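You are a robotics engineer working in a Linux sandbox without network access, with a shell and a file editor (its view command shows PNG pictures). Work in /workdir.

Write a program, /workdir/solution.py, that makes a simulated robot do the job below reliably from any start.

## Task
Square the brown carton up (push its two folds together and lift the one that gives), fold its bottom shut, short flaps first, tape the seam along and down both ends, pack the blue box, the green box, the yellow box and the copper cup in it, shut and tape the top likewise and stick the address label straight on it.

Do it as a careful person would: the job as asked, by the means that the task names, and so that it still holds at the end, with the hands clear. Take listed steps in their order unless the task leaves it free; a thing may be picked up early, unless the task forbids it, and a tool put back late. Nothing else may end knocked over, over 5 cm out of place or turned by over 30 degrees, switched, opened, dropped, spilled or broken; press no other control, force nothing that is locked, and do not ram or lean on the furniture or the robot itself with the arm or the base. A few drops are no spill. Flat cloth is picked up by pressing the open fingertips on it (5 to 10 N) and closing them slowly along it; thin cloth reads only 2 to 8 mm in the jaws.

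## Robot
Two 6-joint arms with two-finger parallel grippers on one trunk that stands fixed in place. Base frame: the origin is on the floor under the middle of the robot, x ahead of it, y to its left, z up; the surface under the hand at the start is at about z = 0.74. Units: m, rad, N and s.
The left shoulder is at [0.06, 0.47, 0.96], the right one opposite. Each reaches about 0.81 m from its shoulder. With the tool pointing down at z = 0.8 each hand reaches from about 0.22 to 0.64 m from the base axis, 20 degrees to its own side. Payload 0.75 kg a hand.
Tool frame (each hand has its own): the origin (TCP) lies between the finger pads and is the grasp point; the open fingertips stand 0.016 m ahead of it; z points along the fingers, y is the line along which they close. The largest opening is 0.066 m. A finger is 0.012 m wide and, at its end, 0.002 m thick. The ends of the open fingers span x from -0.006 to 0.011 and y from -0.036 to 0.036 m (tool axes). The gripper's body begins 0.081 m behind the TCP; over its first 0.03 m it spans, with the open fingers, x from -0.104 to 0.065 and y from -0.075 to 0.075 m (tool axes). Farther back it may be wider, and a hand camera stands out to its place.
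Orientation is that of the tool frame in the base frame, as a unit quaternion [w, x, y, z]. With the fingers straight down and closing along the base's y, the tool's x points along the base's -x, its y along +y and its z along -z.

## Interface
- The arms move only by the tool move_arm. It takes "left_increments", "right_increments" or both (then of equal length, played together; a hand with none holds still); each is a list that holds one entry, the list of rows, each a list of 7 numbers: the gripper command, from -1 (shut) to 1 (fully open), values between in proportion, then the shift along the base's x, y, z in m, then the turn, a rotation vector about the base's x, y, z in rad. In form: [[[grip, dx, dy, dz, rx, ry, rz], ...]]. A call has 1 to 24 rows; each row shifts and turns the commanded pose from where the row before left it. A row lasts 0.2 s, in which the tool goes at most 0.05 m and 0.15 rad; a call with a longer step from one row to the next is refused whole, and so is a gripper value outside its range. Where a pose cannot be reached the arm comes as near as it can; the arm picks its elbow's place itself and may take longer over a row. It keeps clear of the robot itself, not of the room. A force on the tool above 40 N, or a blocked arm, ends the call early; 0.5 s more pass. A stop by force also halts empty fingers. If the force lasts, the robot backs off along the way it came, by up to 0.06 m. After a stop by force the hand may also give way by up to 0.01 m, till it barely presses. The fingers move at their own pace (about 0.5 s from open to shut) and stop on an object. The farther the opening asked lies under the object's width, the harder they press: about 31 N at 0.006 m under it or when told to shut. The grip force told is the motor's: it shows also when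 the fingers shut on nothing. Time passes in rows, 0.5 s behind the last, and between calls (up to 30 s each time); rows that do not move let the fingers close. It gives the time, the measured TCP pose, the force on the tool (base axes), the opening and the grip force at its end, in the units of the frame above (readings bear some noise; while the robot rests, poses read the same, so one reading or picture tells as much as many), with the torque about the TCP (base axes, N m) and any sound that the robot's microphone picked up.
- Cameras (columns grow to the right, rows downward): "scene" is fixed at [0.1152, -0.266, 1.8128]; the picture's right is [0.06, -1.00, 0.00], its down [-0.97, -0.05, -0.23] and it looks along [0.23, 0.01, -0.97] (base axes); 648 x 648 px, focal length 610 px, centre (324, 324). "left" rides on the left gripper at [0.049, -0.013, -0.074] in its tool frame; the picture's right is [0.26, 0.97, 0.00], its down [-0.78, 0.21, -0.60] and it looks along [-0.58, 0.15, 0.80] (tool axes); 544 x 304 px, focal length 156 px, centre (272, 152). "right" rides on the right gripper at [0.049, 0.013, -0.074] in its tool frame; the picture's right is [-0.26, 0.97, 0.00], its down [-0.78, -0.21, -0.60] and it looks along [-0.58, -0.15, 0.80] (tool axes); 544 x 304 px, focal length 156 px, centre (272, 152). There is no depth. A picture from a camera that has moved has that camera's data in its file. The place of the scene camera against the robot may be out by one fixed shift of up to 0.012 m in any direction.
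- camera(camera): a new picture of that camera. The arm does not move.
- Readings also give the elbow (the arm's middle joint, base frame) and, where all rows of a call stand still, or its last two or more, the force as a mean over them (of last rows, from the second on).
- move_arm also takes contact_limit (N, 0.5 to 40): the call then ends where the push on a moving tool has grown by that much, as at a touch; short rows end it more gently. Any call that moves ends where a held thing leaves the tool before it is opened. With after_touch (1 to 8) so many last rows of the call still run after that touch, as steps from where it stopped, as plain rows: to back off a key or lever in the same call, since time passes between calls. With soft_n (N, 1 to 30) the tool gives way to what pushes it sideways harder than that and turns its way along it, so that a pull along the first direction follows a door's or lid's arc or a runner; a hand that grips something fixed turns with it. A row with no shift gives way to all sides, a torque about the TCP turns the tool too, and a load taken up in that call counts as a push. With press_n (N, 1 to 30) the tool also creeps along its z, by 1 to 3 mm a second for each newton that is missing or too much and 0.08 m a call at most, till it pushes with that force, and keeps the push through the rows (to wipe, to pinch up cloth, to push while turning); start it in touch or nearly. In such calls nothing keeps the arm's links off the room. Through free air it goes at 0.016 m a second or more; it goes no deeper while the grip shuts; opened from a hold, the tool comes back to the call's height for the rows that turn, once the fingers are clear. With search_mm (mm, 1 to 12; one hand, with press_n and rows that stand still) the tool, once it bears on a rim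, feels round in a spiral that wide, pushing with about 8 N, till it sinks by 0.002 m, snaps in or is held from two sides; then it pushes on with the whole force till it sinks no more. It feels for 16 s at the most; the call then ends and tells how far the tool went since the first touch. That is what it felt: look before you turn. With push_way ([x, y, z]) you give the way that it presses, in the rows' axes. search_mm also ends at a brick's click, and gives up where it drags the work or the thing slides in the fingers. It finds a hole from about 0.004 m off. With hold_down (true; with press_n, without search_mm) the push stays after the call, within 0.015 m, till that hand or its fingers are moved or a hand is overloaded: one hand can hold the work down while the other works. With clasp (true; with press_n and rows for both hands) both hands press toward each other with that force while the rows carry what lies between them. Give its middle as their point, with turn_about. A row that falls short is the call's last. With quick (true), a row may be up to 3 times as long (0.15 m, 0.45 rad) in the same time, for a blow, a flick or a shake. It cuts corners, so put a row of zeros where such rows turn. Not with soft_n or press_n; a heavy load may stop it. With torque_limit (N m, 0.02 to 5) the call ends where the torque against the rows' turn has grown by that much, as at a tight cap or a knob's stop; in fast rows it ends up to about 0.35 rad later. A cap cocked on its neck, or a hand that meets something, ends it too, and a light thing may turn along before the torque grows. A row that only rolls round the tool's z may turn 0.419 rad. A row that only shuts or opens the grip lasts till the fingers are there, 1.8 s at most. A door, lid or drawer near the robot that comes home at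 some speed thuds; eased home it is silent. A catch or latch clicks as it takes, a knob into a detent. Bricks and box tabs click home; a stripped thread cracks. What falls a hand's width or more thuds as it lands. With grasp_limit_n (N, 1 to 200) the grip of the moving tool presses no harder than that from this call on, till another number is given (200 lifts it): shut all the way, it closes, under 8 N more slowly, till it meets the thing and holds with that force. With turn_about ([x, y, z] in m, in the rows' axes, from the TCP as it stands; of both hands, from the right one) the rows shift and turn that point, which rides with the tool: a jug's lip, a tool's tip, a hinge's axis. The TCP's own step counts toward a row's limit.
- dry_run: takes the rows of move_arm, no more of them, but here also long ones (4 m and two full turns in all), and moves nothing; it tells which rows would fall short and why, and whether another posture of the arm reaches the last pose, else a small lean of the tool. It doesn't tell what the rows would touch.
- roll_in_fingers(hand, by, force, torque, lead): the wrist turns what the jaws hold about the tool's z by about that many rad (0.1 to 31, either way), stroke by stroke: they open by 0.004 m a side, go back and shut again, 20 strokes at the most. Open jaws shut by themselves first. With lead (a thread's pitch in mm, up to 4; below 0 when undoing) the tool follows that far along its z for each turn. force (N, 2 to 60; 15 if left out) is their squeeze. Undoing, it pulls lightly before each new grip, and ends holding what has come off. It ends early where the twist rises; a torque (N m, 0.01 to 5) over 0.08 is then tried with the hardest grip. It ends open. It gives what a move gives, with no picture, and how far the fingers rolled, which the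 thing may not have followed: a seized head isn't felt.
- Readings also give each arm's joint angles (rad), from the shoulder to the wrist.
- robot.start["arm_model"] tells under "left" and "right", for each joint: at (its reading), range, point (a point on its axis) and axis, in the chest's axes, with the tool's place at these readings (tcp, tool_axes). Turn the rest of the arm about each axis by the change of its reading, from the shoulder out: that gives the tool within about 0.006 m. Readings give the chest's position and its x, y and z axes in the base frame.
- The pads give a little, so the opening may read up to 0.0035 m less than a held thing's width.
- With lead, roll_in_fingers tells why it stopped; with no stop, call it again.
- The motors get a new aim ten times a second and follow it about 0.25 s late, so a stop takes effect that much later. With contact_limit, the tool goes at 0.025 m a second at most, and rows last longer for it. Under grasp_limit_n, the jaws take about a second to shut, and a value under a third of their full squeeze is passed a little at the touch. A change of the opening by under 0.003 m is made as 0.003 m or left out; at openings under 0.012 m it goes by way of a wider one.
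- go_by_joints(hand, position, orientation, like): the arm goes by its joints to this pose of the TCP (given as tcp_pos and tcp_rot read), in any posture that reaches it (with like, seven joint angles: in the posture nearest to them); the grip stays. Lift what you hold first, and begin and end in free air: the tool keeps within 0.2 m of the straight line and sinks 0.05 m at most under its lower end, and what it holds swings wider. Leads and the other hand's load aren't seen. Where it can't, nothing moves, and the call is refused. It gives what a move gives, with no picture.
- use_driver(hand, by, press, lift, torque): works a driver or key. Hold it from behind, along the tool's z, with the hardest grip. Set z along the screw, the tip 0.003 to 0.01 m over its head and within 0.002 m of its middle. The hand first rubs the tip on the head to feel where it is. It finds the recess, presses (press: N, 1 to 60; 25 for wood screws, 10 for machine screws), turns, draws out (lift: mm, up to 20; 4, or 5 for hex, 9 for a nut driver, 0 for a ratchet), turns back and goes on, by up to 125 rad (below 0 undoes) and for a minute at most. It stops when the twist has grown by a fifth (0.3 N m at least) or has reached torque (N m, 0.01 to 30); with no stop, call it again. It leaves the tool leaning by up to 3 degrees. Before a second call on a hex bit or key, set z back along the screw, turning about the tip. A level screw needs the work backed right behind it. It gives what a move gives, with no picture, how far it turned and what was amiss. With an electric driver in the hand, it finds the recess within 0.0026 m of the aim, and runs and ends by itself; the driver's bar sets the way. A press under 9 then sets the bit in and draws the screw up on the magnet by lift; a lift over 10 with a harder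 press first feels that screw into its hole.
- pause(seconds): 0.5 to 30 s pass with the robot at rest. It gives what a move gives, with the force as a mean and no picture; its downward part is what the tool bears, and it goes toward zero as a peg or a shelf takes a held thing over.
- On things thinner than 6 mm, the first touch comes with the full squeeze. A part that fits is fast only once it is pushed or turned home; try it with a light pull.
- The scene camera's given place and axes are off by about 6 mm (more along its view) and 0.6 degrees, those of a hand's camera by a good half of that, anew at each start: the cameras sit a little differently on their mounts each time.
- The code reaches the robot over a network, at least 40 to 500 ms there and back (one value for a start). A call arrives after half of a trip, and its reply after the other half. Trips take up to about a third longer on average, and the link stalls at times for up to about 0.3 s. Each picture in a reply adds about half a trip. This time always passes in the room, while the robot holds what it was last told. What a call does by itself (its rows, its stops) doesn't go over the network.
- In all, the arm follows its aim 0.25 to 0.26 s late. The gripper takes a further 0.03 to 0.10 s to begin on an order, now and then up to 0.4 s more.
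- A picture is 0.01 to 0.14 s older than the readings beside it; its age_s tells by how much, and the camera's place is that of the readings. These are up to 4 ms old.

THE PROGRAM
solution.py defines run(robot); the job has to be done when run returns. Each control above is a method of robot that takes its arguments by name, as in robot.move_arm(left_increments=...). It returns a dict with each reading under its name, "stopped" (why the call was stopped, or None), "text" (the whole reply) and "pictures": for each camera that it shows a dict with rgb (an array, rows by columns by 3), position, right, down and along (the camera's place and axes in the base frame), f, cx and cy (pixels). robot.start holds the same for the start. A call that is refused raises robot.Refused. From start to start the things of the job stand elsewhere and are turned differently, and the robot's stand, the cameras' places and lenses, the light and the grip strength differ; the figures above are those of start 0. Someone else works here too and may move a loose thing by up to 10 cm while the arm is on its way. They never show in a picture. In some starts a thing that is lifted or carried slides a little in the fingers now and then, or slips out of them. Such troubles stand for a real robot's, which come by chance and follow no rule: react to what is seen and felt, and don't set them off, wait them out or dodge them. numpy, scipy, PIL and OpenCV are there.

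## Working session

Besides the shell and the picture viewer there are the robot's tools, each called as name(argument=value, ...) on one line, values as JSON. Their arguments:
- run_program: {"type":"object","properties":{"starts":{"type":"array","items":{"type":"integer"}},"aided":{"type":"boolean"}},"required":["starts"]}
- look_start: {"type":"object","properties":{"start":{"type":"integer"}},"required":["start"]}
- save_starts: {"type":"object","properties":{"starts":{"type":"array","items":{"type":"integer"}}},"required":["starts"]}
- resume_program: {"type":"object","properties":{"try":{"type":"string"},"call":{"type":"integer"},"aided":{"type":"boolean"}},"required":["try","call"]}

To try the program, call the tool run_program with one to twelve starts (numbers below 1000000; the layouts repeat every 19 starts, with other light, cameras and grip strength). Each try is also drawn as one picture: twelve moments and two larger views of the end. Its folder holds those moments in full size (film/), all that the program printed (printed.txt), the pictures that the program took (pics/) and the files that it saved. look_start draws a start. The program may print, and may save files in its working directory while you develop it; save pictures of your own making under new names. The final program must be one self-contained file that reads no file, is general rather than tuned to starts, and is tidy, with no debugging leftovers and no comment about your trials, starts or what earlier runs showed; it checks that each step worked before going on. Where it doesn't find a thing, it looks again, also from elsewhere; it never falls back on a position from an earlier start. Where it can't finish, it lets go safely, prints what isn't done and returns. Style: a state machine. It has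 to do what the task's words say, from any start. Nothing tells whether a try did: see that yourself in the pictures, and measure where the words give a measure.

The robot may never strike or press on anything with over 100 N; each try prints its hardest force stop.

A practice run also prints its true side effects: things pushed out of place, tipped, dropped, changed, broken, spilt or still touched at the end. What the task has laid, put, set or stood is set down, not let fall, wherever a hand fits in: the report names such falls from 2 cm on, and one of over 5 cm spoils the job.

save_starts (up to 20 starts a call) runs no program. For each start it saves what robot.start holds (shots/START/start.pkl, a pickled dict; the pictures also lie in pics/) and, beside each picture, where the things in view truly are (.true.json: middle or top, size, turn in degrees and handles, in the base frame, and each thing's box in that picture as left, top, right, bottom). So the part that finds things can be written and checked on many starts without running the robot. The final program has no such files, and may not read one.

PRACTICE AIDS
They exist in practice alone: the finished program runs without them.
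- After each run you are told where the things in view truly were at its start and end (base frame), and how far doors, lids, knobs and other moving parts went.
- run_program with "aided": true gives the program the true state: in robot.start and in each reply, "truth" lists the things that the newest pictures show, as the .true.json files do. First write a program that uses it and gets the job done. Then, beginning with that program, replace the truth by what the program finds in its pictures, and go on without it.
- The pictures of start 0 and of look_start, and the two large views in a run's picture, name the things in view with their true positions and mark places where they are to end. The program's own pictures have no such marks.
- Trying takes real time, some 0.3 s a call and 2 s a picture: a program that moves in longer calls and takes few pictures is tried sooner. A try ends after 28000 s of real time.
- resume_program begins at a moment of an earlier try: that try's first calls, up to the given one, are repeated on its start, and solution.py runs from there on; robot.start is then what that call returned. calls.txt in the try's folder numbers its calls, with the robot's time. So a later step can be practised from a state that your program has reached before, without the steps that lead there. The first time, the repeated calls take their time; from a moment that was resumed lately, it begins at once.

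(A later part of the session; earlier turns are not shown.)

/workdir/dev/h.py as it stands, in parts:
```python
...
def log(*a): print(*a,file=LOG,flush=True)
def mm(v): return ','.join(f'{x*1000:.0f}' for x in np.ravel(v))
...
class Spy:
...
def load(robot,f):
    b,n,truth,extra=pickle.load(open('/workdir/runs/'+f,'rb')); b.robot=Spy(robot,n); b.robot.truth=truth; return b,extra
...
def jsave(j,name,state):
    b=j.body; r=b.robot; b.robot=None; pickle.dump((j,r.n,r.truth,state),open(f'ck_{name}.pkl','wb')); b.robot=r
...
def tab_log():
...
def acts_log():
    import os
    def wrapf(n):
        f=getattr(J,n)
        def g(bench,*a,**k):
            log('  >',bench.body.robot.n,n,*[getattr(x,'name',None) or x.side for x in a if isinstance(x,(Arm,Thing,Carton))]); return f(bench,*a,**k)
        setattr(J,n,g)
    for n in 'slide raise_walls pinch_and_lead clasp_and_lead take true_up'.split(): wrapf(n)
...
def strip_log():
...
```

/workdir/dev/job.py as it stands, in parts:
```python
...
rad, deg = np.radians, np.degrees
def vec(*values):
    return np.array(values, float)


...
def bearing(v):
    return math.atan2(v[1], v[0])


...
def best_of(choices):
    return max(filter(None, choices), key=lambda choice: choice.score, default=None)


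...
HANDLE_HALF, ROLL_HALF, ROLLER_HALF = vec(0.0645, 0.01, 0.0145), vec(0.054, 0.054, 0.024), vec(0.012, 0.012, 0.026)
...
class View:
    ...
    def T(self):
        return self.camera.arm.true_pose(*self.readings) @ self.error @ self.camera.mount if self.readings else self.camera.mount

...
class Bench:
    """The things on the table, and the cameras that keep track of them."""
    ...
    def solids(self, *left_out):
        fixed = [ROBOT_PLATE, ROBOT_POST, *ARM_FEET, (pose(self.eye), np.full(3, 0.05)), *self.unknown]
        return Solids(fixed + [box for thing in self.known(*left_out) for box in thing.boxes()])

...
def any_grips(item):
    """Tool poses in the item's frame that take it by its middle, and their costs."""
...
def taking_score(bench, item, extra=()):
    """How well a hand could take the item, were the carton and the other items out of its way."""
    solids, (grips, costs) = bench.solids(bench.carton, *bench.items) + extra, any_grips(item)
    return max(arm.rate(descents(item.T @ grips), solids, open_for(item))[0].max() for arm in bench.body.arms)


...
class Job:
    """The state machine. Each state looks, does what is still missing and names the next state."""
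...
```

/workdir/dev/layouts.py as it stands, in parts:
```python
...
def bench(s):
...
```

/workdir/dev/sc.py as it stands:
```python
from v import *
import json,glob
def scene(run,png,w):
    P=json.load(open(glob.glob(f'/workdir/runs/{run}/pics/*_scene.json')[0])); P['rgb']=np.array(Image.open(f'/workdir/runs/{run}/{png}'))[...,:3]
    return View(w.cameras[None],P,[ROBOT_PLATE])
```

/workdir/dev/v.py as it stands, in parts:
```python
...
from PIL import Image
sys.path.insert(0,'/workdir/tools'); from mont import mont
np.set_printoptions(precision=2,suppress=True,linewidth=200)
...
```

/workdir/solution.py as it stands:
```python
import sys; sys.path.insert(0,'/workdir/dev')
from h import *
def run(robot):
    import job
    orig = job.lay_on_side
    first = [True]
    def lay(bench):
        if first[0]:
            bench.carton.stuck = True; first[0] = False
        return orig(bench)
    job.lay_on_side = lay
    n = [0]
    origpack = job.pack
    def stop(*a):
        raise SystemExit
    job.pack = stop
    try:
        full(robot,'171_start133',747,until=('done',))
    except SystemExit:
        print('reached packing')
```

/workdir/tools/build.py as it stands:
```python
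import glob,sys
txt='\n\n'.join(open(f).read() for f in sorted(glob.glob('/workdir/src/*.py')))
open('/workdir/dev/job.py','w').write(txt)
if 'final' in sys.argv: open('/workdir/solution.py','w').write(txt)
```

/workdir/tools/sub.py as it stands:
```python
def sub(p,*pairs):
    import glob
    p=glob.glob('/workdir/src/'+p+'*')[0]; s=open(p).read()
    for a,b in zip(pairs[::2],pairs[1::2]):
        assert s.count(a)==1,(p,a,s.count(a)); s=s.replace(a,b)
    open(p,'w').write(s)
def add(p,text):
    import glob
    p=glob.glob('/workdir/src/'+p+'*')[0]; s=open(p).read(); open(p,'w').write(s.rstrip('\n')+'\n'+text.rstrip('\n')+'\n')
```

```bash
cd /workdir && grep -n "ROLLER_HALF\|best_of\|SIDES\|moment" src/*.py dev/v.py dev/sc.py dev/mock.py | cut -c1-200; grep -n "def best_of" -B3 -A8 src/*.py; sed -n 193,215p dev/h.py | cut -c1-260; cat src/00_head.py
```

```text
src/20_arm.py:3:SIDES = ("left", "right")
src/20_arm.py:29:def best_of(choices):
src/20_arm.py:61:        self.width = self.force = self.moment = None
src/30_body.py:31:            arm.moment = np.array(reply[arm.side + "_moment"])
src/40_things.py:96:HANDLE_HALF, ROLL_HALF, ROLLER_HALF = vec(0.0645, 0.01, 0.0145), vec(0.054, 0.054, 0.024), vec(0.012, 0.012, 0.026)
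src/65_taping.py:23:ROLLING, OFF_SEAM, ASIDES = 8, 0.008, (0.009, -0.009, 0)
src/65_taping.py:193:        self.asides, self.aside = itertools.cycle(ASIDES), 0.0
src/65_taping.py:217:        if self.misses > 2 * len(ASIDES):
dev/v.py:15:    arms={s:Arm(s) for s in SIDES}; cams={'scene':Camera(),**{s:Camera(arms[s]) for s in SIDES}}; V=[]
src/20_arm.py-26-Choice = namedtuple("Choice", "score index poses joints")
src/20_arm.py-27-
src/20_arm.py-28-
src/20_arm.py:29:def best_of(choices):
src/20_arm.py-30-    return max(filter(None, choices), key=lambda choice: choice.score, default=None)
src/20_arm.py-31-
src/20_arm.py-32-
src/20_arm.py-33-def least_score(choices):
src/20_arm.py-34-    return min(choice.score if choice else -np.inf for choice in choices)
src/20_arm.py-35-
src/20_arm.py-36-
src/20_arm.py-37-def about(axis, angles):
    import glob
    def t(c):
        for l in open(glob.glob(f'/workdir/runs/{c[0]}*/calls.txt')[0]):
            p=l.split()
            if p and p[0].rstrip(':.')==str(c[1]): return float(re.findall(r'[\d.]+',l)[1])
    return min(cands,key=lambda c:abs(t(c)-robot.start['clock']))

def patch(j):
    for k,v in dict(trued=0,tidied=0,steps_done=1).items(): vars(j).setdefault(k,v)
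    w=j.bench; vars(w).setdefault('eye',w.cameras[None].given[:3,3])
    for a in j.body.arms:
        if vars(a).get('home') is None: a.home=choose_home(a,w.eye)
def strip_log():
    lk=Strip.look
    def look(s):
        lk(s); w=s.bench; b=s.body; G=np.linalg.inv(s.frame)@s.arm.pose@w.gun.hold; t=b.robot.truth.get('red tape gun'); tr=''
        if t and 'handles' in t:
            try:
                F=np.linalg.inv(w.carton.as_if(true_carton(b,w.carton.T)).seam_frame); c,h=apply(F,[t['centre'],t['handles'][0]]); dc,dh=c-G[:3,3],h-apply(G,HANDLE)
                tr='true y %.0f (c %s)'%(1000*(apply(G,ROLLER)+dc+(dc-dh)*1.6)[1],mm(dc))
            except Exception as e: tr='?'
        d=G[:3,0]; log('   look',b.robot.n,mm(apply(G,ROLLER)),'ln%.0f tl%.0f sw%.0f'%(deg(math.atan2(d[0],-d[2])),deg(math.asin(-G[2,2])),deg(swing_of(w.gun.hold))),tr,'aside',mm([s.aside]))
    Strip.look=look
"""Sets up a flat carton, tapes its bottom, packs it, tapes its top and labels it."""
import contextlib
import copy
import itertools
import math
import re
from collections import Counter, namedtuple

import cv2
import numpy as np
from scipy.ndimage import uniform_filter
from scipy.spatial import ConvexHull
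from scipy.spatial.transform import Rotation
```

```bash
cd /workdir && cat > /tmp/e2.py <<'EOF'
import sys; sys.path.insert(0,'/workdir/tools')
from sub import *
sub('20', 'SIDES = ("left", "right")\n', '', '''def best_of(choices):
    return max(filter(None, choices), key=lambda choice: choice.score, default=None)


''', '', 'self.width = self.force = self.moment = None', 'self.width = self.force = None')
sub('30', '''            arm.moment = np.array(reply[arm.side + "_moment"])
''', '')
sub('40', 'HANDLE_HALF, ROLL_HALF, ROLLER_HALF = vec(0.0645, 0.01, 0.0145), vec(0.054, 0.054, 0.024), vec(0.012, 0.012, 0.026)', 'HANDLE_HALF, ROLL_HALF = vec(0.0645, 0.01, 0.0145), vec(0.054, 0.054, 0.024)')
sub('55', 'solids, (grips, costs) = bench.solids(bench.carton, *bench.items) + extra, any_grips(item)', 'solids, (grips, _) = bench.solids(bench.carton, *bench.items) + extra, any_grips(item)')
EOF
python3 /tmp/e2.py; sed -i '15s/.*/    SIDES=("left","right"); arms={s:Arm(s) for s in SIDES}; cams={"scene":Camera(),**{s:Camera(arms[s]) for s in SIDES}}; V=[]/' dev/v.py
cat > dev/lite.py <<'EOF'
from h import *
STATES='survey square fold_short fold_long check_flaps fetch_gun tape return_gun check_tape pack give_way label press_label finish'.split()
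def seen(j):
    C=j.bench.carton
    if C.T is None: return ''
    fl=lambda d:','.join(f'{deg(v):.0f}' for v in d.values())
    return f"C({mm(C.T[:2,3])}) y{deg(bearing(C.T[:3,0])):.0f} r{deg(math.atan2(C.T[2,1],C.T[2,2])):.0f} a{deg(C.angle):.0f} s{fl(C.short)} l{fl(C.long)}"
def lite(robot):
    """the real Job.run, with checkpoints and logs but no extra calls"""
    t=time.time(); acts_log(); strip_log(); tab_log()
    j=Job(Spy(robot)); last=[]; ref,lk=Bench.refresh,Bench.look
    def refresh(s,*a,**k):
        try: return ref(s,*a,**k)
        finally: log('   ',j.body.robot.n,'seen',seen(j))
    def look(s,*a,**k):
        v=lk(s,*a,**k); last[:]=last[-1:]+[(v,{t.name:t.T for t in s.all},copy.deepcopy(vars(s.carton)))]; return v
    Bench.refresh,Bench.look=refresh,look
    def wrap_state(name):
        f=getattr(Job,name)
        def g(s):
            n=s.body.robot.n; jsave(s,n,name); log(n,name)
            try: nxt=f(s)
            except Exception as e:
                log('  SETBACK' if isinstance(e,Setback) else '  Error',s.body.robot.n,e,[f.name for f in traceback.extract_tb(e.__traceback__)][2:])
                if not isinstance(e,Setback): log(traceback.format_exc()[-900:])
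                jsave(s,f'sb{s.body.robot.n}',last); raise
            if nxt=='done': log(s.body.robot.n,'END done')
            return nxt
        setattr(Job,name,g)
    for name in STATES: wrap_state(name)
    j.run(); log('real %.0f s'%(time.time()-t))
EOF
cat > tools/pack.py <<'EOF'
"""self-contained dev variant: job + logging harness embedded"""
out='import sys, types\n'
for n in('job','h','lite'):
    out+=f"m = sys.modules[{n!r}] = types.ModuleType({n!r})\nexec(compile({open(f'/workdir/dev/{n}.py').read()!r}, {n!r}, 'exec'), m.__dict__)\n"
out+="def run(robot):\n    sys.modules['lite'].lite(robot)\n"
open('/workdir/solution.py','w').write(out)
EOF
python3 tools/build.py && python3 tools/pack.py && mkdir -p /tmp/t1 && cd /tmp/t1 && cat > t.py <<'EOF'
import sys,pickle,glob
sys.path.insert(0,'/workdir')
import solution
st=pickle.load(open(sorted(glob.glob('/workdir/shots/*/start.pkl'))[0],'rb'))
class R:
    start=st
    class Refused(Exception): pass
    def __getattr__(s,n):
        def f(**k): raise SystemExit('call '+n)
        return f
try: solution.run(R())
except SystemExit as e: print(e)
print(open('log.txt').read())
EOF
python3 t.py; ls
```

```text
call go_by_joints
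0 survey

ck_0.pkl
log.txt
t.py
```

run_program(starts=[200,201,202,203,204,205,206,207,208,209,210,211], aided=false)

```text
start 200: the program ran to its end; ended at 1698 s after 1250 calls; force stops 3, the hardest at 47 N; side effects: none; picture: runs/178_start200/film.png
truly, at the start (base frame, m): brown carton middle [0.37, -0.125, 0.742], turned -90.0 degrees; blue box middle [0.52, 0.035, 0.756], turned -175.0 degrees; brown carton inside top [0.325, -0.125, 0.818], turned -90.0 degrees; green box middle [0.258, 0.043, 0.754], turned -105.0 degrees; yellow box middle [0.422, 0.041, 0.752], turned 67.0 degrees; copper cup middle [0.274, 0.194, 0.761], turned -23.0 degrees; address label middle [0.47, 0.185, 0.815], turned -90.0 degrees; brown carton left wall middle [0.37, -0.09, 0.748], turned to 2.0 degrees (shut 90.0, open 0.0); brown carton left top flap middle [0.455, -0.09, 0.748], turned to 0.0 degrees (shut 90.0, open 0.0); brown carton front top flap middle [0.459, -0.125, 0.742], turned to 0.0 degrees (shut 90.0, open 0.0); brown carton back wall middle [0.37, -0.275, 0.751], turned to 178.0 degrees (shut 90.0, open 0.0); brown carton left bottom flap middle [0.285, -0.09, 0.748], turned to 0.0 degrees (shut 90.0, open 0.0); brown carton front bottom flap middle [0.281, -0.125, 0.742], turned to 0.0 degrees (shut 90.0, open 0.0); brown carton back top flap middle [0.459, -0.275, 0.751], turned to 0.0 degrees (shut 90.0, open 0.0); brown carton back bottom flap middle [0.281, -0.275, 0.751], turned to 0.0 degrees (shut 90.0, open 0.0); label feeder middle [0.496, 0.185, 0.777], turned -90.0 degrees
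truly, at the end (base frame, m): brown carton middle [0.303, -0.238, 0.866], turned -41.0 degrees; blue box middle [0.507, 0.348, 0.756], turned -57.0 degrees; brown carton inside top [0.353, -0.18, 0.911], turned -41.0 degrees; green box middle [0.338, 0.278, 0.754], turned -60.0 degrees; yellow box middle [0.41, 0.328, 0.752], turned 121.0 degrees; copper cup middle [0.274, 0.194, 0.761], turned -23.0 degrees; address label middle [0.47, 0.185, 0.815], turned -90.0 degrees; brown carton front bottom flap middle [0.323, -0.215, 0.94], turned to 53.3 degrees (shut 90.0, open 0.0); red tape gun middle [0.433, -0.534, 0.769], turned 6.0 degrees; brown carton right bottom flap middle [0.412, -0.23, 0.914], turned to 88.7 degrees (shut 90.0, open 0.0)
truly, parts that move: brown carton left wall turns from 90 (shut) to 0 (open) degrees: 2 at the start, 2 to 135 on the way, 87.6 at the end; brown carton left top flap turns from 90 (shut) to 0 (open) degrees: 0 at the start, 0 to 0 on the way, -0 at the end; brown carton front top flap turns from 90 (shut) to 0 (open) degrees: 0 at the start, -3.1 to 10.4 on the way, -0.8 at the end; brown carton back wall turns from 90 (shut) to 0 (open) degrees: 178 at the start, 45 to 178 on the way, 92.4 at the end; brown carton left bottom flap turns from 90 (shut) to 0 (open) degrees: 0 at the start, 0 to 151.5 on the way, 88.7 at the end; brown carton front bottom flap turns from 90 (shut) to 0 (open) degrees: 0 at the start, -1.6 to 90.3 on the way, 53.3 at the end; brown carton back top flap turns from 90 (shut) to 0 (open) degrees: 0 at the start, 0 to 3.5 on the way, 2.5 at the end; brown carton back bottom flap turns from 90 (shut) to 0 (open) degrees: 0 at the start, -8.7 to 90.3 on the way, 53.3 at the end
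fetch_gun: a move was stopped
fetch_gun: a move was stopped
fetch_gun: the tape gun is not where it was
fetch_gun: a move was stopped
fetch_gun: the tape gun is not where it was
fetch_gun: a move was stopped
fetch_gun: the tape gun is not where it was
fetch_gun: the tape gun is not between the fingers
fetch_gun: the tape gun is not where it was
fetch_gun: the tape gun is not between the fingers
fetch_gun: the tape gun is not where it was
fetch_gun: the tape gun is not between the fingers
fetch_gun: the tape gun is not where it was
fetch_gun: the tape gun is not between the fingers
fetch_gun: the tape gun is not where it was
fetch_gun: the tape gun is not between the fingers
fetch_gun: the tape gun is not where it was
fetch_gun: the tape gun is not between the fingers
fetch_gun: the tape gun is not where it was
Not done: fold and tape the bottom; pack the carton; fold and tape the top; stick the label on; put the tape gun back

start 201: the program ran to its end; ended at 2629 s after 1764 calls; force stops 0; side effects: none; picture: runs/178_start201/film.png
truly, at the start (base frame, m): brown carton middle [0.329, -0.091, 0.742], turned -60.0 degrees; blue box middle [0.467, 0.103, 0.756], turned 11.0 degrees; brown carton inside top [0.291, -0.113, 0.818], turned -60.0 degrees; green box middle [0.312, 0.284, 0.754], turned 156.0 degrees; yellow box middle [0.325, 0.145, 0.752], turned 127.0 degrees; copper cup middle [0.24, 0.16, 0.761], turned -77.0 degrees; address label middle [0.443, 0.242, 0.815], turned -108.0 degrees; brown carton left wall middle [0.312, -0.061, 0.748], turned to 2.0 degrees (shut 90.0, open 0.0); brown carton left bottom flap middle [0.238, -0.103, 0.748], turned to 0.0 degrees (shut 90.0, open 0.0); brown carton front bottom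 flap middle [0.252, -0.136, 0.742], turned to 0.0 degrees (shut 90.0, open 0.0); label feeder middle [0.468, 0.234, 0.777], turned -108.0 degrees; brown carton left top flap middle [0.385, -0.018, 0.748], turned to 0.0 degrees (shut 90.0, open 0.0); brown carton back wall middle [0.404, -0.221, 0.751], turned to 178.0 degrees (shut 90.0, open 0.0); brown carton front top flap middle [0.406, -0.047, 0.742], turned to 0.0 degrees (shut 90.0, open 0.0); brown carton back bottom flap middle [0.327, -0.265, 0.751], turned to 0.0 degrees (shut 90.0, open 0.0); brown carton back top flap middle [0.481, -0.177, 0.751], turned to 0.0 degrees (shut 90.0, open 0.0)
truly, at the end (base frame, m): brown carton middle [0.436, -0.133, 0.792], turned -38.0 degrees; address label middle [0.408, -0.173, 0.845], turned -128.0 degrees
truly, parts that move: brown carton left wall turns from 90 (shut) to 0 (open) degrees: 2 at the start, 2 to 135 on the way, 89 at the end; brown carton left bottom flap turns from 90 (shut) to 0 (open) degrees: 0 at the start, 0 to 152.3 on the way, 89.7 at the end; brown carton front bottom flap turns from 90 (shut) to 0 (open) degrees: 0 at the start, -1 to 90.3 on the way, 89.8 at the end; brown carton left top flap turns from 90 (shut) to 0 (open) degrees: 0 at the start, 0 to 149.4 on the way, 90 at the end; brown carton back wall turns from 90 (shut) to 0 (open) degrees: 178 at the start, 45 to 178 on the way, 91 at the end; brown carton front top flap turns from 90 (shut) to 0 (open) degrees: 0 at the start, -4.5 to 90.3 on the way, 90.3 at the end; brown carton back bottom flap turns from 90 (shut) to 0 (open) degrees: 0 at the start, -5.3 to 90.3 on the way, 90 at the end; brown carton back top flap turns from 90 (shut) to 0 (open) degrees: 0 at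 the start, -3 to 90.3 on the way, 89.9 at the end
pack: the hands are held back
The carton is packed, taped and labelled.

start 202: the program ran to its end; ended at 1697 s after 1114 calls; force stops 0; side effects: none; picture: runs/178_start202/film.png
truly, at the start (base frame, m): brown carton middle [0.324, -0.21, 0.742], turned -83.0 degrees; blue box middle [0.406, -0.032, 0.756], turned -15.0 degrees; brown carton inside top [0.28, -0.216, 0.818], turned -83.0 degrees; green box middle [0.276, -0.026, 0.754], turned 15.0 degrees; yellow box middle [0.541, -0.006, 0.752], turned -147.0 degrees; copper cup middle [0.266, 0.07, 0.761], turned -95.0 degrees; address label middle [0.438, 0.145, 0.815], turned -76.0 degrees; label feeder middle [0.464, 0.152, 0.777], turned -76.0 degrees; brown carton back wall middle [0.344, -0.359, 0.751], turned to 178.0 degrees (shut 90.0, open 0.0); brown carton back top flap middle [0.432, -0.347, 0.751], turned to 0.0 degrees (shut 90.0, open 0.0); brown carton back bottom flap middle [0.256, -0.37, 0.751], turned to 0.0 degrees (shut 90.0, open 0.0); red tape gun middle [0.401, -0.55, 0.769], turned 24.0 degrees; brown carton front top flap middle [0.412, -0.198, 0.742], turned to 0.0 degrees (shut 90.0, open 0.0); brown carton left top flap middle [0.404, -0.164, 0.748], turned to 0.0 degrees (shut 90.0, open 0.0); brown carton left wall middle [0.319, -0.175, 0.748], turned to 2.0 degrees (shut 90.0, open 0.0); brown carton front bottom flap middle [0.236, -0.222, 0.742], turned to 0.0 degrees (shut 90.0, open 0.0)
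truly, at the end (base frame, m): brown carton middle [0.354, -0.144, 0.742], turned -92.0 degrees; blue box middle [0.264, 0.352, 0.756], turned -119.0 degrees; brown carton inside top [0.31, -0.142, 0.818], turned -92.0 degrees; green box middle [0.317, 0.18, 0.754], turned 0.0 degrees; yellow box middle [0.262, 0.095, 0.752], turned -90.0 degrees; copper cup middle [0.341, 0.276, 0.761], turned -102.0 degrees; address label middle [0.438, 0.145, 0.815], turned -76.0 degrees; red tape gun middle [0.401, -0.55, 0.769], turned 24.0 degrees
truly, parts that move: brown carton back wall turns from 90 (shut) to 0 (open) degrees: 178 at the start, 178 to 178 on the way, 178 at the end; brown carton back top flap turns from 90 (shut) to 0 (open) degrees: 0 at the start, 0 to 0 on the way, 0 at the end; brown carton back bottom flap turns from 90 (shut) to 0 (open) degrees: 0 at the start, 0 to 0 on the way, 0 at the end; brown carton front top flap turns from 90 (shut) to 0 (open) degrees: 0 at the start, 0 to 0.1 on the way, 0.1 at the end; brown carton left top flap turns from 90 (shut) to 0 (open) degrees: 0 at the start, 0 to 0 on the way, 0 at the end; brown carton left wall turns from 90 (shut) to 0 (open) degrees: 2 at the start, 2 to 2 on the way, 2 at the end; brown carton front bottom flap turns from 90 (shut) to 0 (open) degrees: 0 at the start, 0 to 0.1 on the way, 0.1 at the end; brown carton left bottom flap turns from 90 (shut) to 0 (open) degrees: 0 at the start, 0 to 0 on the way, 0 at the end
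square: the yellow box is not between the fingers
square: the yellow box is not where it was
square: the yellow box is not where it was
square: the yellow box is not where it was
square: the yellow box is not where it was
square: the yellow box is not where it was
square: the yellow box is not where it was
square: the yellow box is not where it was
square: the folds do not give
square: the fingertip slides over the fold
square: the fingertip slides over the fold
square: the fingertip slides over the fold
square: the fingertip slides over the fold
square: the fingertip slides over the fold
square: the fingertip slides over the fold
square: the fingertip slides over the fold
square: the fingertip slides over the fold
square: the fingertip slides over the fold
square: the fingertip slides over the fold
Not done: square the carton; fold and tape the bottom; pack the carton; fold and tape the top; stick the label on; put the tape gun back

start 203: the program ran to its end; ended at 2618 s after 1540 calls; force stops 0; side effects: none; picture: runs/178_start203/film.png
truly, at the start (base frame, m): blue box middle [0.489, 0.068, 0.756], turned -162.0 degrees; brown carton inside top [0.39, -0.129, 0.818], turned -124.0 degrees; green box middle [0.244, -0.055, 0.754], turned 152.0 degrees; yellow box middle [0.297, 0.113, 0.752], turned 99.0 degrees; copper cup middle [0.374, 0.088, 0.761], turned 60.0 degrees; address label middle [0.489, 0.192, 0.815], turned -78.0 degrees; brown carton front bottom flap middle [0.353, -0.105, 0.742], turned to 0.0 degrees (shut 90.0, open 0.0); brown carton left bottom flap middle [0.376, -0.078, 0.748], turned to 0.0 degrees (shut 90.0, open 0.0); brown carton back bottom flap middle [0.27, -0.23, 0.751], turned to 0.0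 degrees (shut 90.0, open 0.0); brown carton left wall middle [0.447, -0.125, 0.748], turned to 2.0 degrees (shut 90.0, open 0.0); brown carton back wall middle [0.344, -0.279, 0.751], turned to 178.0 degrees (shut 90.0, open 0.0); label feeder middle [0.514, 0.197, 0.777], turned -78.0 degrees; brown carton left top flap middle [0.517, -0.172, 0.748], turned to 0.0 degrees (shut 90.0, open 0.0); brown carton front top flap middle [0.501, -0.203, 0.742], turned to 0.0 degrees (shut 90.0, open 0.0); brown carton back top flap middle [0.418, -0.328, 0.751], turned to 0.0 degrees (shut 90.0, open 0.0)
truly, at the end (base frame, m): brown carton middle [0.435, -0.125, 0.792], turned -34.0 degrees; address label middle [0.407, -0.166, 0.845], turned -125.0 degrees
truly, parts that move: brown carton front bottom flap turns from 90 (shut) to 0 (open) degrees: 0 at the start, -0.4 to 90.4 on the way, 89.7 at the end; brown carton left bottom flap turns from 90 (shut) to 0 (open) degrees: 0 at the start, 0 to 151.6 on the way, 89.7 at the end; brown carton back bottom flap turns from 90 (shut) to 0 (open) degrees: 0 at the start, -9.3 to 90.3 on the way, 89.9 at the end; brown carton left wall turns from 90 (shut) to 0 (open) degrees: 2 at the start, 2 to 135 on the way, 89.1 at the end; brown carton back wall turns from 90 (shut) to 0 (open) degrees: 178 at the start, 45 to 178 on the way, 90.9 at the end; brown carton left top flap turns from 90 (shut) to 0 (open) degrees: 0 at the start, 0 to 152.5 on the way, 90 at the end; brown carton front top flap turns from 90 (shut) to 0 (open) degrees: 0 at the start, -8.1 to 90.3 on the way, 90.3 at the end; brown carton back top flap turns from 90 (shut) to 0 (open) degrees: 0 at the start, -2.2 to 90.3 on the way, 89.8 at the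 end
The carton is packed, taped and labelled.

start 204: the program ran to its end; ended at 2105 s after 1430 calls; force stops 0; side effects: none; picture: runs/178_start204/film.png
truly, at the start (base frame, m): brown carton middle [0.335, -0.159, 0.742], turned -84.0 degrees; blue box middle [0.512, 0.01, 0.756], turned -86.0 degrees; brown carton inside top [0.291, -0.163, 0.818], turned -84.0 degrees; green box middle [0.403, 0.06, 0.754], turned -164.0 degrees; yellow box middle [0.307, 0.078, 0.752], turned 20.0 degrees; copper cup middle [0.438, 0.188, 0.761], turned -155.0 degrees; address label middle [0.541, 0.169, 0.815], turned -101.0 degrees; brown carton back wall middle [0.35, -0.308, 0.751], turned to 178.0 degrees (shut 90.0, open 0.0); brown carton back top flap middle [0.438, -0.299, 0.751], turned to 0.0 degrees (shut 90.0, open 0.0); brown carton front top flap middle [0.423, -0.15, 0.742], turned to 0.0 degrees (shut 90.0, open 0.0); brown carton left wall middle [0.332, -0.124, 0.748], turned to 2.0 degrees (shut 90.0, open 0.0); brown carton left top flap middle [0.416, -0.115, 0.748], turned to 0.0 degrees (shut 90.0, open 0.0); brown carton back bottom flap middle [0.261, -0.317, 0.751], turned to 0.0 degrees (shut 90.0, open 0.0); brown carton front bottom flap middle [0.247, -0.168, 0.742], turned to 0.0 degrees (shut 90.0, open 0.0); brown carton left bottom flap middle [0.247, -0.132, 0.748], turned to 0.0 degrees (shut 90.0, open 0.0); label feeder middle [0.567, 0.164, 0.777], turned -101.0 degrees
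truly, at the end (base frame, m): brown carton middle [0.438, -0.118, 0.792], turned -37.0 degrees; address label middle [0.409, -0.158, 0.845], turned -127.0 degrees; red tape gun middle [0.418, -0.484, 0.769], turned 11.0 degrees
truly, parts that move: brown carton back wall turns from 90 (shut) to 0 (open) degrees: 178 at the start, 45 to 178 on the way, 90.7 at the end; brown carton back top flap turns from 90 (shut) to 0 (open) degrees: 0 at the start, -2.8 to 90.3 on the way, 89.9 at the end; brown carton front top flap turns from 90 (shut) to 0 (open) degrees: 0 at the start, -8.8 to 90.3 on the way, 90.3 at the end; brown carton left wall turns from 90 (shut) to 0 (open) degrees: 2 at the start, 2 to 135 on the way, 89.3 at the end; brown carton left top flap turns from 90 (shut) to 0 (open) degrees: 0 at the start, 0 to 151.5 on the way, 90 at the end; brown carton back bottom flap turns from 90 (shut) to 0 (open) degrees: 0 at the start, -6.4 to 90.3 on the way, 90 at the end; brown carton front bottom flap turns from 90 (shut) to 0 (open) degrees: 0 at the start, 0 to 90.3 on the way, 90 at the end; brown carton left bottom flap turns from 90 (shut) to 0 (open) degrees: 0 at the start, 0 to 150.7 on the way, 89.7 at the end
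square: the blue box is not between the fingers
The carton is packed, taped and labelled.

start 205: the program ran to its end; ended at 2295 s after 1580 calls; force stops 0; side effects: none; picture: runs/178_start205/film.png
truly, at the start (base frame, m): brown carton middle [0.34, -0.086, 0.742], turned -80.0 degrees; blue box middle [0.519, 0.067, 0.756], turned -102.0 degrees; brown carton inside top [0.296, -0.094, 0.818], turned -80.0 degrees; green box middle [0.366, 0.306, 0.754], turned -122.0 degrees; yellow box middle [0.42, 0.118, 0.752], turned 38.0 degrees; copper cup middle [0.288, 0.179, 0.761], turned -69.0 degrees; address label middle [0.478, 0.239, 0.815], turned -90.0 degrees; brown carton left wall middle [0.334, -0.052, 0.748], turned to 2.0 degrees (shut 90.0, open 0.0); brown carton left top flap middle [0.418, -0.037, 0.748], turned to 0.0 degrees (shut 90.0, open 0.0); brown carton left bottom flap middle [0.251, -0.066, 0.748], turned to 0.0 degrees (shut 90.0, open 0.0); brown carton front top flap middle [0.428, -0.071, 0.742], turned to 0.0 degrees (shut 90.0, open 0.0); brown carton front bottom flap middle [0.253, -0.102, 0.742], turned to 0.0 degrees (shut 90.0, open 0.0); brown carton back wall middle [0.366, -0.234, 0.751], turned to 178.0 degrees (shut 90.0, open 0.0); brown carton back top flap middle [0.454, -0.219, 0.751], turned to 0.0 degrees (shut 90.0, open 0.0); brown carton back bottom flap middle [0.279, -0.249, 0.751], turned to 0.0 degrees (shut 90.0, open 0.0); label feeder middle [0.504, 0.239, 0.777], turned -90.0 degrees
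truly, at the end (base frame, m): brown carton middle [0.443, -0.124, 0.792], turned -37.0 degrees; address label middle [0.413, -0.163, 0.845], turned -127.0 degrees
truly, parts that move: brown carton left wall turns from 90 (shut) to 0 (open) degrees: 2 at the start, 2 to 135 on the way, 89.3 at the end; brown carton left top flap turns from 90 (shut) to 0 (open) degrees: 0 at the start, 0 to 149.7 on the way, 90 at the end; brown carton left bottom flap turns from 90 (shut) to 0 (open) degrees: 0 at the start, 0 to 152.6 on the way, 89.7 at the end; brown carton front top flap turns from 90 (shut) to 0 (open) degrees: 0 at the start, -5.8 to 90.3 on the way, 90.3 at the end; brown carton front bottom flap turns from 90 (shut) to 0 (open) degrees: 0 at the start, -1.8 to 90.3 on the way, 89.9 at the end; brown carton back wall turns from 90 (shut) to 0 (open) degrees: 178 at the start, 45 to 178 on the way, 90.7 at the end; brown carton back top flap turns from 90 (shut) to 0 (open) degrees: 0 at the start, -2.3 to 90.3 on the way, 89.9 at the end; brown carton back bottom flap turns from 90 (shut) to 0 (open) degrees: 0 at the start, -6 to 90.3 on the way, 90 at the end
The carton is packed, taped and labelled.

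start 206: the program ran to its end; ended at 2400 s after 1637 calls; force stops 0; side effects: none; picture: runs/178_start206/film.png
truly, at the start (base frame, m): blue box middle [0.597, -0.031, 0.756], turned -68.0 degrees; brown carton inside top [0.491, -0.229, 0.818], turned -99.0 degrees; green box middle [0.387, 0.153, 0.754], turned 134.0 degrees; yellow box middle [0.431, -0.036, 0.752], turned -155.0 degrees; copper cup middle [0.341, 0.011, 0.761], turned -29.0 degrees; address label middle [0.577, 0.134, 0.815], turned -88.0 degrees; brown carton back bottom flap middle [0.425, -0.371, 0.751], turned to 0.0 degrees (shut 90.0, open 0.0); brown carton front bottom flap middle [0.448, -0.222, 0.742], turned to 0.0 degrees (shut 90.0, open 0.0); brown carton left bottom flap middle [0.457, -0.188, 0.748], turned to 0.0 degrees (shut 90.0, open 0.0); brown carton back wall middle [0.513, -0.384, 0.751], turned to 178.0 degrees (shut 90.0, open 0.0); brown carton left wall middle [0.541, -0.201, 0.748], turned to 2.0 degrees (shut 90.0, open 0.0); brown carton back top flap middle [0.601, -0.397, 0.751], turned to 0.0 degrees (shut 90.0, open 0.0); brown carton front top flap middle [0.623, -0.249, 0.742], turned to 0.0 degrees (shut 90.0, open 0.0); brown carton left top flap middle [0.625, -0.213, 0.748], turned to 0.0 degrees (shut 90.0, open 0.0); red gasket middle [0.475, 0.8, 0.745], turned -90.0 degrees; sight glass middle [0.475, 0.93, 0.775], turned -90.0 degrees
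truly, at the end (base frame, m): brown carton middle [0.428, -0.126, 0.792], turned -31.0 degrees; address label middle [0.401, -0.17, 0.845], turned -122.0 degrees
truly, parts that move: brown carton back bottom flap turns from 90 (shut) to 0 (open) degrees: 0 at the start, -5.9 to 90.4 on the way, 89.8 at the end; brown carton front bottom flap turns from 90 (shut) to 0 (open) degrees: 0 at the start, -1.9 to 90.4 on the way, 89.8 at the end; brown carton left bottom flap turns from 90 (shut) to 0 (open) degrees: 0 at the start, 0 to 152.6 on the way, 89.7 at the end; brown carton back wall turns from 90 (shut) to 0 (open) degrees: 178 at the start, 45 to 178 on the way, 90.6 at the end; brown carton left wall turns from 90 (shut) to 0 (open) degrees: 2 at the start, 2 to 135 on the way, 89.4 at the end; brown carton back top flap turns from 90 (shut) to 0 (open) degrees: 0 at the start, -1.9 to 90.3 on the way, 89.9 at the end; brown carton front top flap turns from 90 (shut) to 0 (open) degrees: 0 at the start, -7.4 to 90.3 on the way, 90.3 at the end; brown carton left top flap turns from 90 (shut) to 0 (open) degrees: 0 at the start, 0 to 146.3 on the way, 90 at the end
pack: the green box is not where it was
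The carton is packed, taped and labelled.

start 207: the program ran to its end; ended at 1931 s after 1482 calls; force stops 0; side effects: none; picture: runs/178_start207/film.png
truly, at the start (base frame, m): brown carton middle [0.371, -0.166, 0.742], turned -119.0 degrees; blue box middle [0.534, -0.036, 0.756], turned 88.0 degrees; brown carton inside top [0.332, -0.145, 0.818], turned -119.0 degrees; green box middle [0.267, 0.164, 0.754], turned -38.0 degrees; yellow box middle [0.43, 0.132, 0.752], turned 121.0 degrees; copper cup middle [0.444, 0.046, 0.761], turned -86.0 degrees; address label middle [0.531, 0.14, 0.815], turned -93.0 degrees; label feeder middle [0.557, 0.139, 0.777], turned -93.0 degrees; brown carton left bottom flap middle [0.314, -0.094, 0.748], turned to 0.0 degrees (shut 90.0, open 0.0); brown carton left wall middle [0.388, -0.135, 0.748], turned to 2.0 degrees (shut 90.0, open 0.0); brown carton front bottom flap middle [0.293, -0.123, 0.742], turned to 0.0 degrees (shut 90.0, open 0.0); brown carton left top flap middle [0.463, -0.176, 0.748], turned to 0.0 degrees (shut 90.0, open 0.0); brown carton back bottom flap middle [0.221, -0.255, 0.751], turned to 0.0 degrees (shut 90.0, open 0.0); brown carton back wall middle [0.299, -0.298, 0.751], turned to 178.0 degrees (shut 90.0, open 0.0); brown carton front top flap middle [0.449, -0.209, 0.742], turned to 0.0 degrees (shut 90.0, open 0.0); brown carton back top flap middle [0.377, -0.34, 0.751], turned to 0.0 degrees (shut 90.0, open 0.0)
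truly, at the end (base frame, m): brown carton middle [0.426, -0.169, 0.792], turned -38.0 degrees; address label middle [0.395, -0.208, 0.845], turned -128.0 degrees; red tape gun middle [0.41, -0.559, 0.769], turned 17.0 degrees; brown carton back top flap middle [0.356, -0.261, 0.843], turned to 90.0 degrees (shut 90.0, open 0.0); brown carton back wall middle [0.333, -0.292, 0.792], turned to 90.7 degrees (shut 90.0, open 0.0)
truly, parts that move: brown carton left bottom flap turns from 90 (shut) to 0 (open) degrees: 0 at the start, 0 to 151.6 on the way, 89.7 at the end; brown carton left wall turns from 90 (shut) to 0 (open) degrees: 2 at the start, 2 to 135 on the way, 89.3 at the end; brown carton front bottom flap turns from 90 (shut) to 0 (open) degrees: 0 at the start, -1.8 to 90.3 on the way, 89.9 at the end; brown carton left top flap turns from 90 (shut) to 0 (open) degrees: 0 at the start, 0 to 151.3 on the way, 90 at the end; brown carton back bottom flap turns from 90 (shut) to 0 (open) degrees: 0 at the start, -6.4 to 90.3 on the way, 89.9 at the end; brown carton back wall turns from 90 (shut) to 0 (open) degrees: 178 at the start, 45 to 178 on the way, 90.7 at the end; brown carton front top flap turns from 90 (shut) to 0 (open) degrees: 0 at the start, -2.2 to 90.3 on the way, 90.3 at the end; brown carton back top flap turns from 90 (shut) to 0 (open) degrees: 0 at the start, -3.5 to 90.3 on the way, 90 at the end
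The carton is packed, taped and labelled.

start 208: the program ran to its end; ended at 2293 s after 1480 calls; force stops 0; side effects: none; picture: runs/178_start208/film.png
truly, at the start (base frame, m): brown carton middle [0.41, -0.181, 0.742], turned -74.0 degrees; blue box middle [0.433, 0.034, 0.756], turned 6.0 degrees; brown carton inside top [0.367, -0.193, 0.818], turned -74.0 degrees; green box middle [0.275, 0.01, 0.754], turned -62.0 degrees; yellow box middle [0.267, 0.239, 0.752], turned 38.0 degrees; copper cup middle [0.285, 0.116, 0.761], turned 110.0 degrees; address label middle [0.464, 0.165, 0.815], turned -109.0 degrees; label feeder middle [0.489, 0.157, 0.777], turned -109.0 degrees; brown carton back wall middle [0.45, -0.325, 0.751], turned to 178.0 degrees (shut 90.0, open 0.0); brown carton back bottom flap middle [0.365, -0.349, 0.751], turned to 0.0 degrees (shut 90.0, open 0.0); brown carton front bottom flap middle [0.324, -0.205, 0.742], turned to 0.0 degrees (shut 90.0, open 0.0); brown carton left wall middle [0.4, -0.147, 0.748], turned to 2.0 degrees (shut 90.0, open 0.0); brown carton left bottom flap middle [0.318, -0.17, 0.748], turned to 0.0 degrees (shut 90.0, open 0.0); brown carton back top flap middle [0.536, -0.301, 0.751], turned to 0.0 degrees (shut 90.0, open 0.0); brown carton front top flap middle [0.495, -0.157, 0.742], turned to 0.0 degrees (shut 90.0, open 0.0); brown carton left top flap middle [0.482, -0.124, 0.748], turned to 0.0 degrees (shut 90.0, open 0.0)
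truly, at the end (base frame, m): brown carton middle [0.408, -0.178, 0.792], turned -38.0 degrees; address label middle [0.377, -0.216, 0.845], turned -129.0 degrees; red tape gun middle [0.419, -0.522, 0.769], turned 10.0 degrees; brown carton back top flap middle [0.336, -0.269, 0.843], turned to 89.9 degrees (shut 90.0, open 0.0); brown carton back wall middle [0.312, -0.299, 0.792], turned to 90.2 degrees (shut 90.0, open 0.0)
truly, parts that move: brown carton back wall turns from 90 (shut) to 0 (open) degrees: 178 at the start, 45 to 178 on the way, 90.2 at the end; brown carton back bottom flap turns from 90 (shut) to 0 (open) degrees: 0 at the start, -9 to 90.4 on the way, 90 at the end; brown carton front bottom flap turns from 90 (shut) to 0 (open) degrees: 0 at the start, -0.2 to 90.4 on the way, 89.9 at the end; brown carton left wall turns from 90 (shut) to 0 (open) degrees: 2 at the start, 2 to 135 on the way, 89.8 at the end; brown carton left bottom flap turns from 90 (shut) to 0 (open) degrees: 0 at the start, 0 to 151.2 on the way, 89.7 at the end; brown carton back top flap turns from 90 (shut) to 0 (open) degrees: 0 at the start, -0.9 to 90.3 on the way, 89.9 at the end; brown carton front top flap turns from 90 (shut) to 0 (open) degrees: 0 at the start, -7.1 to 90.3 on the way, 90.3 at the end; brown carton left top flap turns from 90 (shut) to 0 (open) degrees: 0 at the start, 0 to 151.8 on the way, 90 at the end
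The carton is packed, taped and labelled.

start 209: the program ran to its end; ended at 1937 s after 1250 calls; force stops 0; side effects: none; picture: runs/178_start209/film.png
truly, at the start (base frame, m): brown carton middle [0.371, -0.263, 0.742], turned -81.0 degrees; blue box middle [0.393, 0.156, 0.756], turned 113.0 degrees; brown carton inside top [0.327, -0.271, 0.818], turned -81.0 degrees; green box middle [0.287, -0.033, 0.754], turned 15.0 degrees; yellow box middle [0.393, -0.022, 0.752], turned 109.0 degrees; copper cup middle [0.239, 0.062, 0.761], turned 165.0 degrees; address label middle [0.525, 0.078, 0.815], turned -94.0 degrees; brown carton left wall middle [0.365, -0.229, 0.748], turned to 2.0 degrees (shut 90.0, open 0.0); brown carton left bottom flap middle [0.281, -0.243, 0.748], turned to 0.0 degrees (shut 90.0, open 0.0); brown carton front bottom flap middle [0.283, -0.278, 0.742], turned to 0.0 degrees (shut 90.0, open 0.0); brown carton left top flap middle [0.449, -0.215, 0.748], turned to 0.0 degrees (shut 90.0, open 0.0); brown carton front top flap middle [0.458, -0.249, 0.742], turned to 0.0 degrees (shut 90.0, open 0.0); label feeder middle [0.551, 0.076, 0.777], turned -94.0 degrees; brown carton back wall middle [0.395, -0.411, 0.751], turned to 178.0 degrees (shut 90.0, open 0.0); brown carton back bottom flap middle [0.308, -0.426, 0.751], turned to 0.0 degrees (shut 90.0, open 0.0); brown carton back top flap middle [0.483, -0.396, 0.751], turned to 0.0 degrees (shut 90.0, open 0.0)
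truly, at the end (base frame, m): brown carton middle [0.372, -0.146, 0.792], turned 9.0 degrees; blue box middle [0.462, -0.194, 0.764], turned 99.0 degrees; brown carton inside top [0.384, -0.222, 0.749], turned 9.0 degrees; green box middle [0.412, -0.19, 0.761], turned 98.0 degrees; yellow box middle [0.357, -0.189, 0.758], turned 100.0 degrees; copper cup middle [0.44, 0.273, 0.761], turned 147.0 degrees; address label middle [0.525, 0.078, 0.815], turned -94.0 degrees; brown carton back top flap middle [0.402, -0.295, 0.883], turned to 1.2 degrees (shut 90.0, open 0.0); brown carton left top flap middle [0.277, -0.238, 0.878], turned to 0.0 degrees (shut 90.0, open 0.0); red tape gun middle [0.402, -0.602, 0.769], turned 5.0 degrees
truly, parts that move: brown carton left wall turns from 90 (shut) to 0 (open) degrees: 2 at the start, 2 to 135 on the way, 87.6 at the end; brown carton left bottom flap turns from 90 (shut) to 0 (open) degrees: 0 at the start, 0 to 148.8 on the way, 89.7 at the end; brown carton front bottom flap turns from 90 (shut) to 0 (open) degrees: 0 at the start, 0 to 90.3 on the way, 89.7 at the end; brown carton left top flap turns from 90 (shut) to 0 (open) degrees: 0 at the start, 0 to 0 on the way, 0 at the end; brown carton front top flap turns from 90 (shut) to 0 (open) degrees: 0 at the start, -5.1 to 9 on the way, -1.4 at the end; brown carton back wall turns from 90 (shut) to 0 (open) degrees: 178 at the start, 45 to 178 on the way, 92.4 at the end; brown carton back bottom flap turns from 90 (shut) to 0 (open) degrees: 0 at the start, -7.5 to 90.3 on the way, 89.3 at the end; brown carton back top flap turns from 90 (shut) to 0 (open) degrees: 0 at the start, 0 to 5.1 on the way, 1.2 at the end
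pack: the copper cup is not where it was
pack: the copper cup is not where it was
pack: the copper cup is not where it was
pack: the copper cup is not where it was
pack: the copper cup is not where it was
pack: the copper cup is not where it was
pack: the copper cup is not where it was
pack: the copper cup is not where it was
pack: the copper cup is not where it was
pack: the copper cup is not where it was
pack: the copper cup is not where it was
pack: the copper cup is not where it was
pack: the copper cup is not where it was
pack: the copper cup is not where it was
pack: the copper cup is not where it was
Not done: pack the carton; fold and tape the top; stick the label on; put the tape gun back

start 210: the program ran to its end; ended at 2132 s after 1662 calls; force stops 0; side effects: none; picture: runs/178_start210/film.png
truly, at the start (base frame, m): brown carton middle [0.391, -0.144, 0.742], turned -94.0 degrees; blue box middle [0.536, 0.044, 0.756], turned 167.0 degrees; brown carton inside top [0.346, -0.14, 0.818], turned -94.0 degrees; green box middle [0.357, 0.03, 0.754], turned -36.0 degrees; yellow box middle [0.37, 0.273, 0.752], turned 140.0 degrees; copper cup middle [0.389, 0.16, 0.761], turned -117.0 degrees; address label middle [0.531, 0.205, 0.815], turned -77.0 degrees; brown carton left bottom flap middle [0.309, -0.102, 0.748], turned to 0.0 degrees (shut 90.0, open 0.0); brown carton left wall middle [0.393, -0.109, 0.748], turned to 2.0 degrees (shut 90.0, open 0.0); brown carton front bottom flap middle [0.302, -0.137, 0.742], turned to 0.0 degrees (shut 90.0, open 0.0); brown carton left top flap middle [0.478, -0.115, 0.748], turned to 0.0 degrees (shut 90.0, open 0.0); brown carton front top flap middle [0.479, -0.15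, 0.742], turned to 0.0 degrees (shut 90.0, open 0.0); brown carton back bottom flap middle [0.291, -0.286, 0.751], turned to 0.0 degrees (shut 90.0, open 0.0); brown carton back wall middle [0.38, -0.293, 0.751], turned to 178.0 degrees (shut 90.0, open 0.0); label feeder middle [0.556, 0.211, 0.777], turned -77.0 degrees; brown carton back top flap middle [0.468, -0.3, 0.751], turned to 0.0 degrees (shut 90.0, open 0.0)
truly, at the end (base frame, m): brown carton middle [0.441, -0.126, 0.792], turned -36.0 degrees; address label middle [0.412, -0.165, 0.845], turned -127.0 degrees
truly, parts that move: brown carton left bottom flap turns from 90 (shut) to 0 (open) degrees: 0 at the start, 0 to 150.8 on the way, 89.7 at the end; brown carton left wall turns from 90 (shut) to 0 (open) degrees: 2 at the start, 2 to 135 on the way, 89.7 at the end; brown carton front bottom flap turns from 90 (shut) to 0 (open) degrees: 0 at the start, -1.6 to 90.3 on the way, 89.9 at the end; brown carton left top flap turns from 90 (shut) to 0 (open) degrees: 0 at the start, 0 to 151.6 on the way, 90 at the end; brown carton front top flap turns from 90 (shut) to 0 (open) degrees: 0 at the start, -9.2 to 90.3 on the way, 90.3 at the end; brown carton back bottom flap turns from 90 (shut) to 0 (open) degrees: 0 at the start, -9 to 90.3 on the way, 89.9 at the end; brown carton back wall turns from 90 (shut) to 0 (open) degrees: 178 at the start, 45 to 178 on the way, 90.3 at the end; brown carton back top flap turns from 90 (shut) to 0 (open) degrees: 0 at the start, -1.8 to 90.3 on the way, 89.9 at the end
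pack: a move was stopped
pack: the copper cup is not where it was
pack: the copper cup is not between the fingers
pack: the copper cup is not where it was
pack: the copper cup is not between the fingers
pack: the copper cup is not where it was
pack: the copper cup is not between the fingers
The carton is packed, taped and labelled.

start 211: the program ran to its end; ended at 1970 s after 1498 calls; force stops 0; side effects: none; picture: runs/178_start211/film.png
truly, at the start (base frame, m): brown carton middle [0.42, -0.125, 0.742], turned -90.0 degrees; blue box middle [0.539, 0.047, 0.756], turned -13.0 degrees; brown carton inside top [0.375, -0.125, 0.818], turned -90.0 degrees; green box middle [0.354, 0.036, 0.754], turned -15.0 degrees; yellow box middle [0.414, 0.164, 0.752], turned -107.0 degrees; copper cup middle [0.351, 0.262, 0.761], turned -135.0 degrees; address label middle [0.52, 0.185, 0.815], turned -90.0 degrees; brown carton left bottom flap middle [0.335, -0.09, 0.748], turned to 0.0 degrees (shut 90.0, open 0.0); brown carton front bottom flap middle [0.331, -0.125, 0.742], turned to 0.0 degrees (shut 90.0, open 0.0); brown carton left wall middle [0.42, -0.09, 0.748], turned to 2.0 degrees (shut 90.0, open 0.0); brown carton back bottom flap middle [0.331, -0.275, 0.751], turned to 0.0 degrees (shut 90.0, open 0.0); brown carton back wall middle [0.42, -0.275, 0.751], turned to 178.0 degrees (shut 90.0, open 0.0); brown carton left top flap middle [0.505, -0.09, 0.748], turned to 0.0 degrees (shut 90.0, open 0.0); brown carton front top flap middle [0.509, -0.125, 0.742], turned to 0.0 degrees (shut 90.0, open 0.0); label feeder middle [0.546, 0.185, 0.777], turned -90.0 degrees; brown carton back top flap middle [0.509, -0.275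, 0.751], turned to 0.0 degrees (shut 90.0, open 0.0)
truly, at the end (base frame, m): brown carton middle [0.45, -0.114, 0.792], turned -38.0 degrees; address label middle [0.421, -0.152, 0.845], turned -129.0 degrees; red tape gun middle [0.449, -0.493, 0.769], turned 12.0 degrees
truly, parts that move: brown carton left bottom flap turns from 90 (shut) to 0 (open) degrees: 0 at the start, 0 to 151.3 on the way, 89.7 at the end; brown carton front bottom flap turns from 90 (shut) to 0 (open) degrees: 0 at the start, -1.7 to 90.3 on the way, 89.9 at the end; brown carton left wall turns from 90 (shut) to 0 (open) degrees: 2 at the start, 2 to 135 on the way, 89.2 at the end; brown carton back bottom flap turns from 90 (shut) to 0 (open) degrees: 0 at the start, -8.9 to 90.3 on the way, 90 at the end; brown carton back wall turns from 90 (shut) to 0 (open) degrees: 178 at the start, 45 to 178 on the way, 90.8 at the end; brown carton left top flap turns from 90 (shut) to 0 (open) degrees: 0 at the start, 0 to 151.8 on the way, 90 at the end; brown carton front top flap turns from 90 (shut) to 0 (open) degrees: 0 at the start, -7.3 to 90.3 on the way, 90.3 at the end; brown carton back top flap turns from 90 (shut) to 0 (open) degrees: 0 at the start, -1.9 to 90.3 on the way, 89.9 at the end
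The carton is packed, taped and labelled.
```

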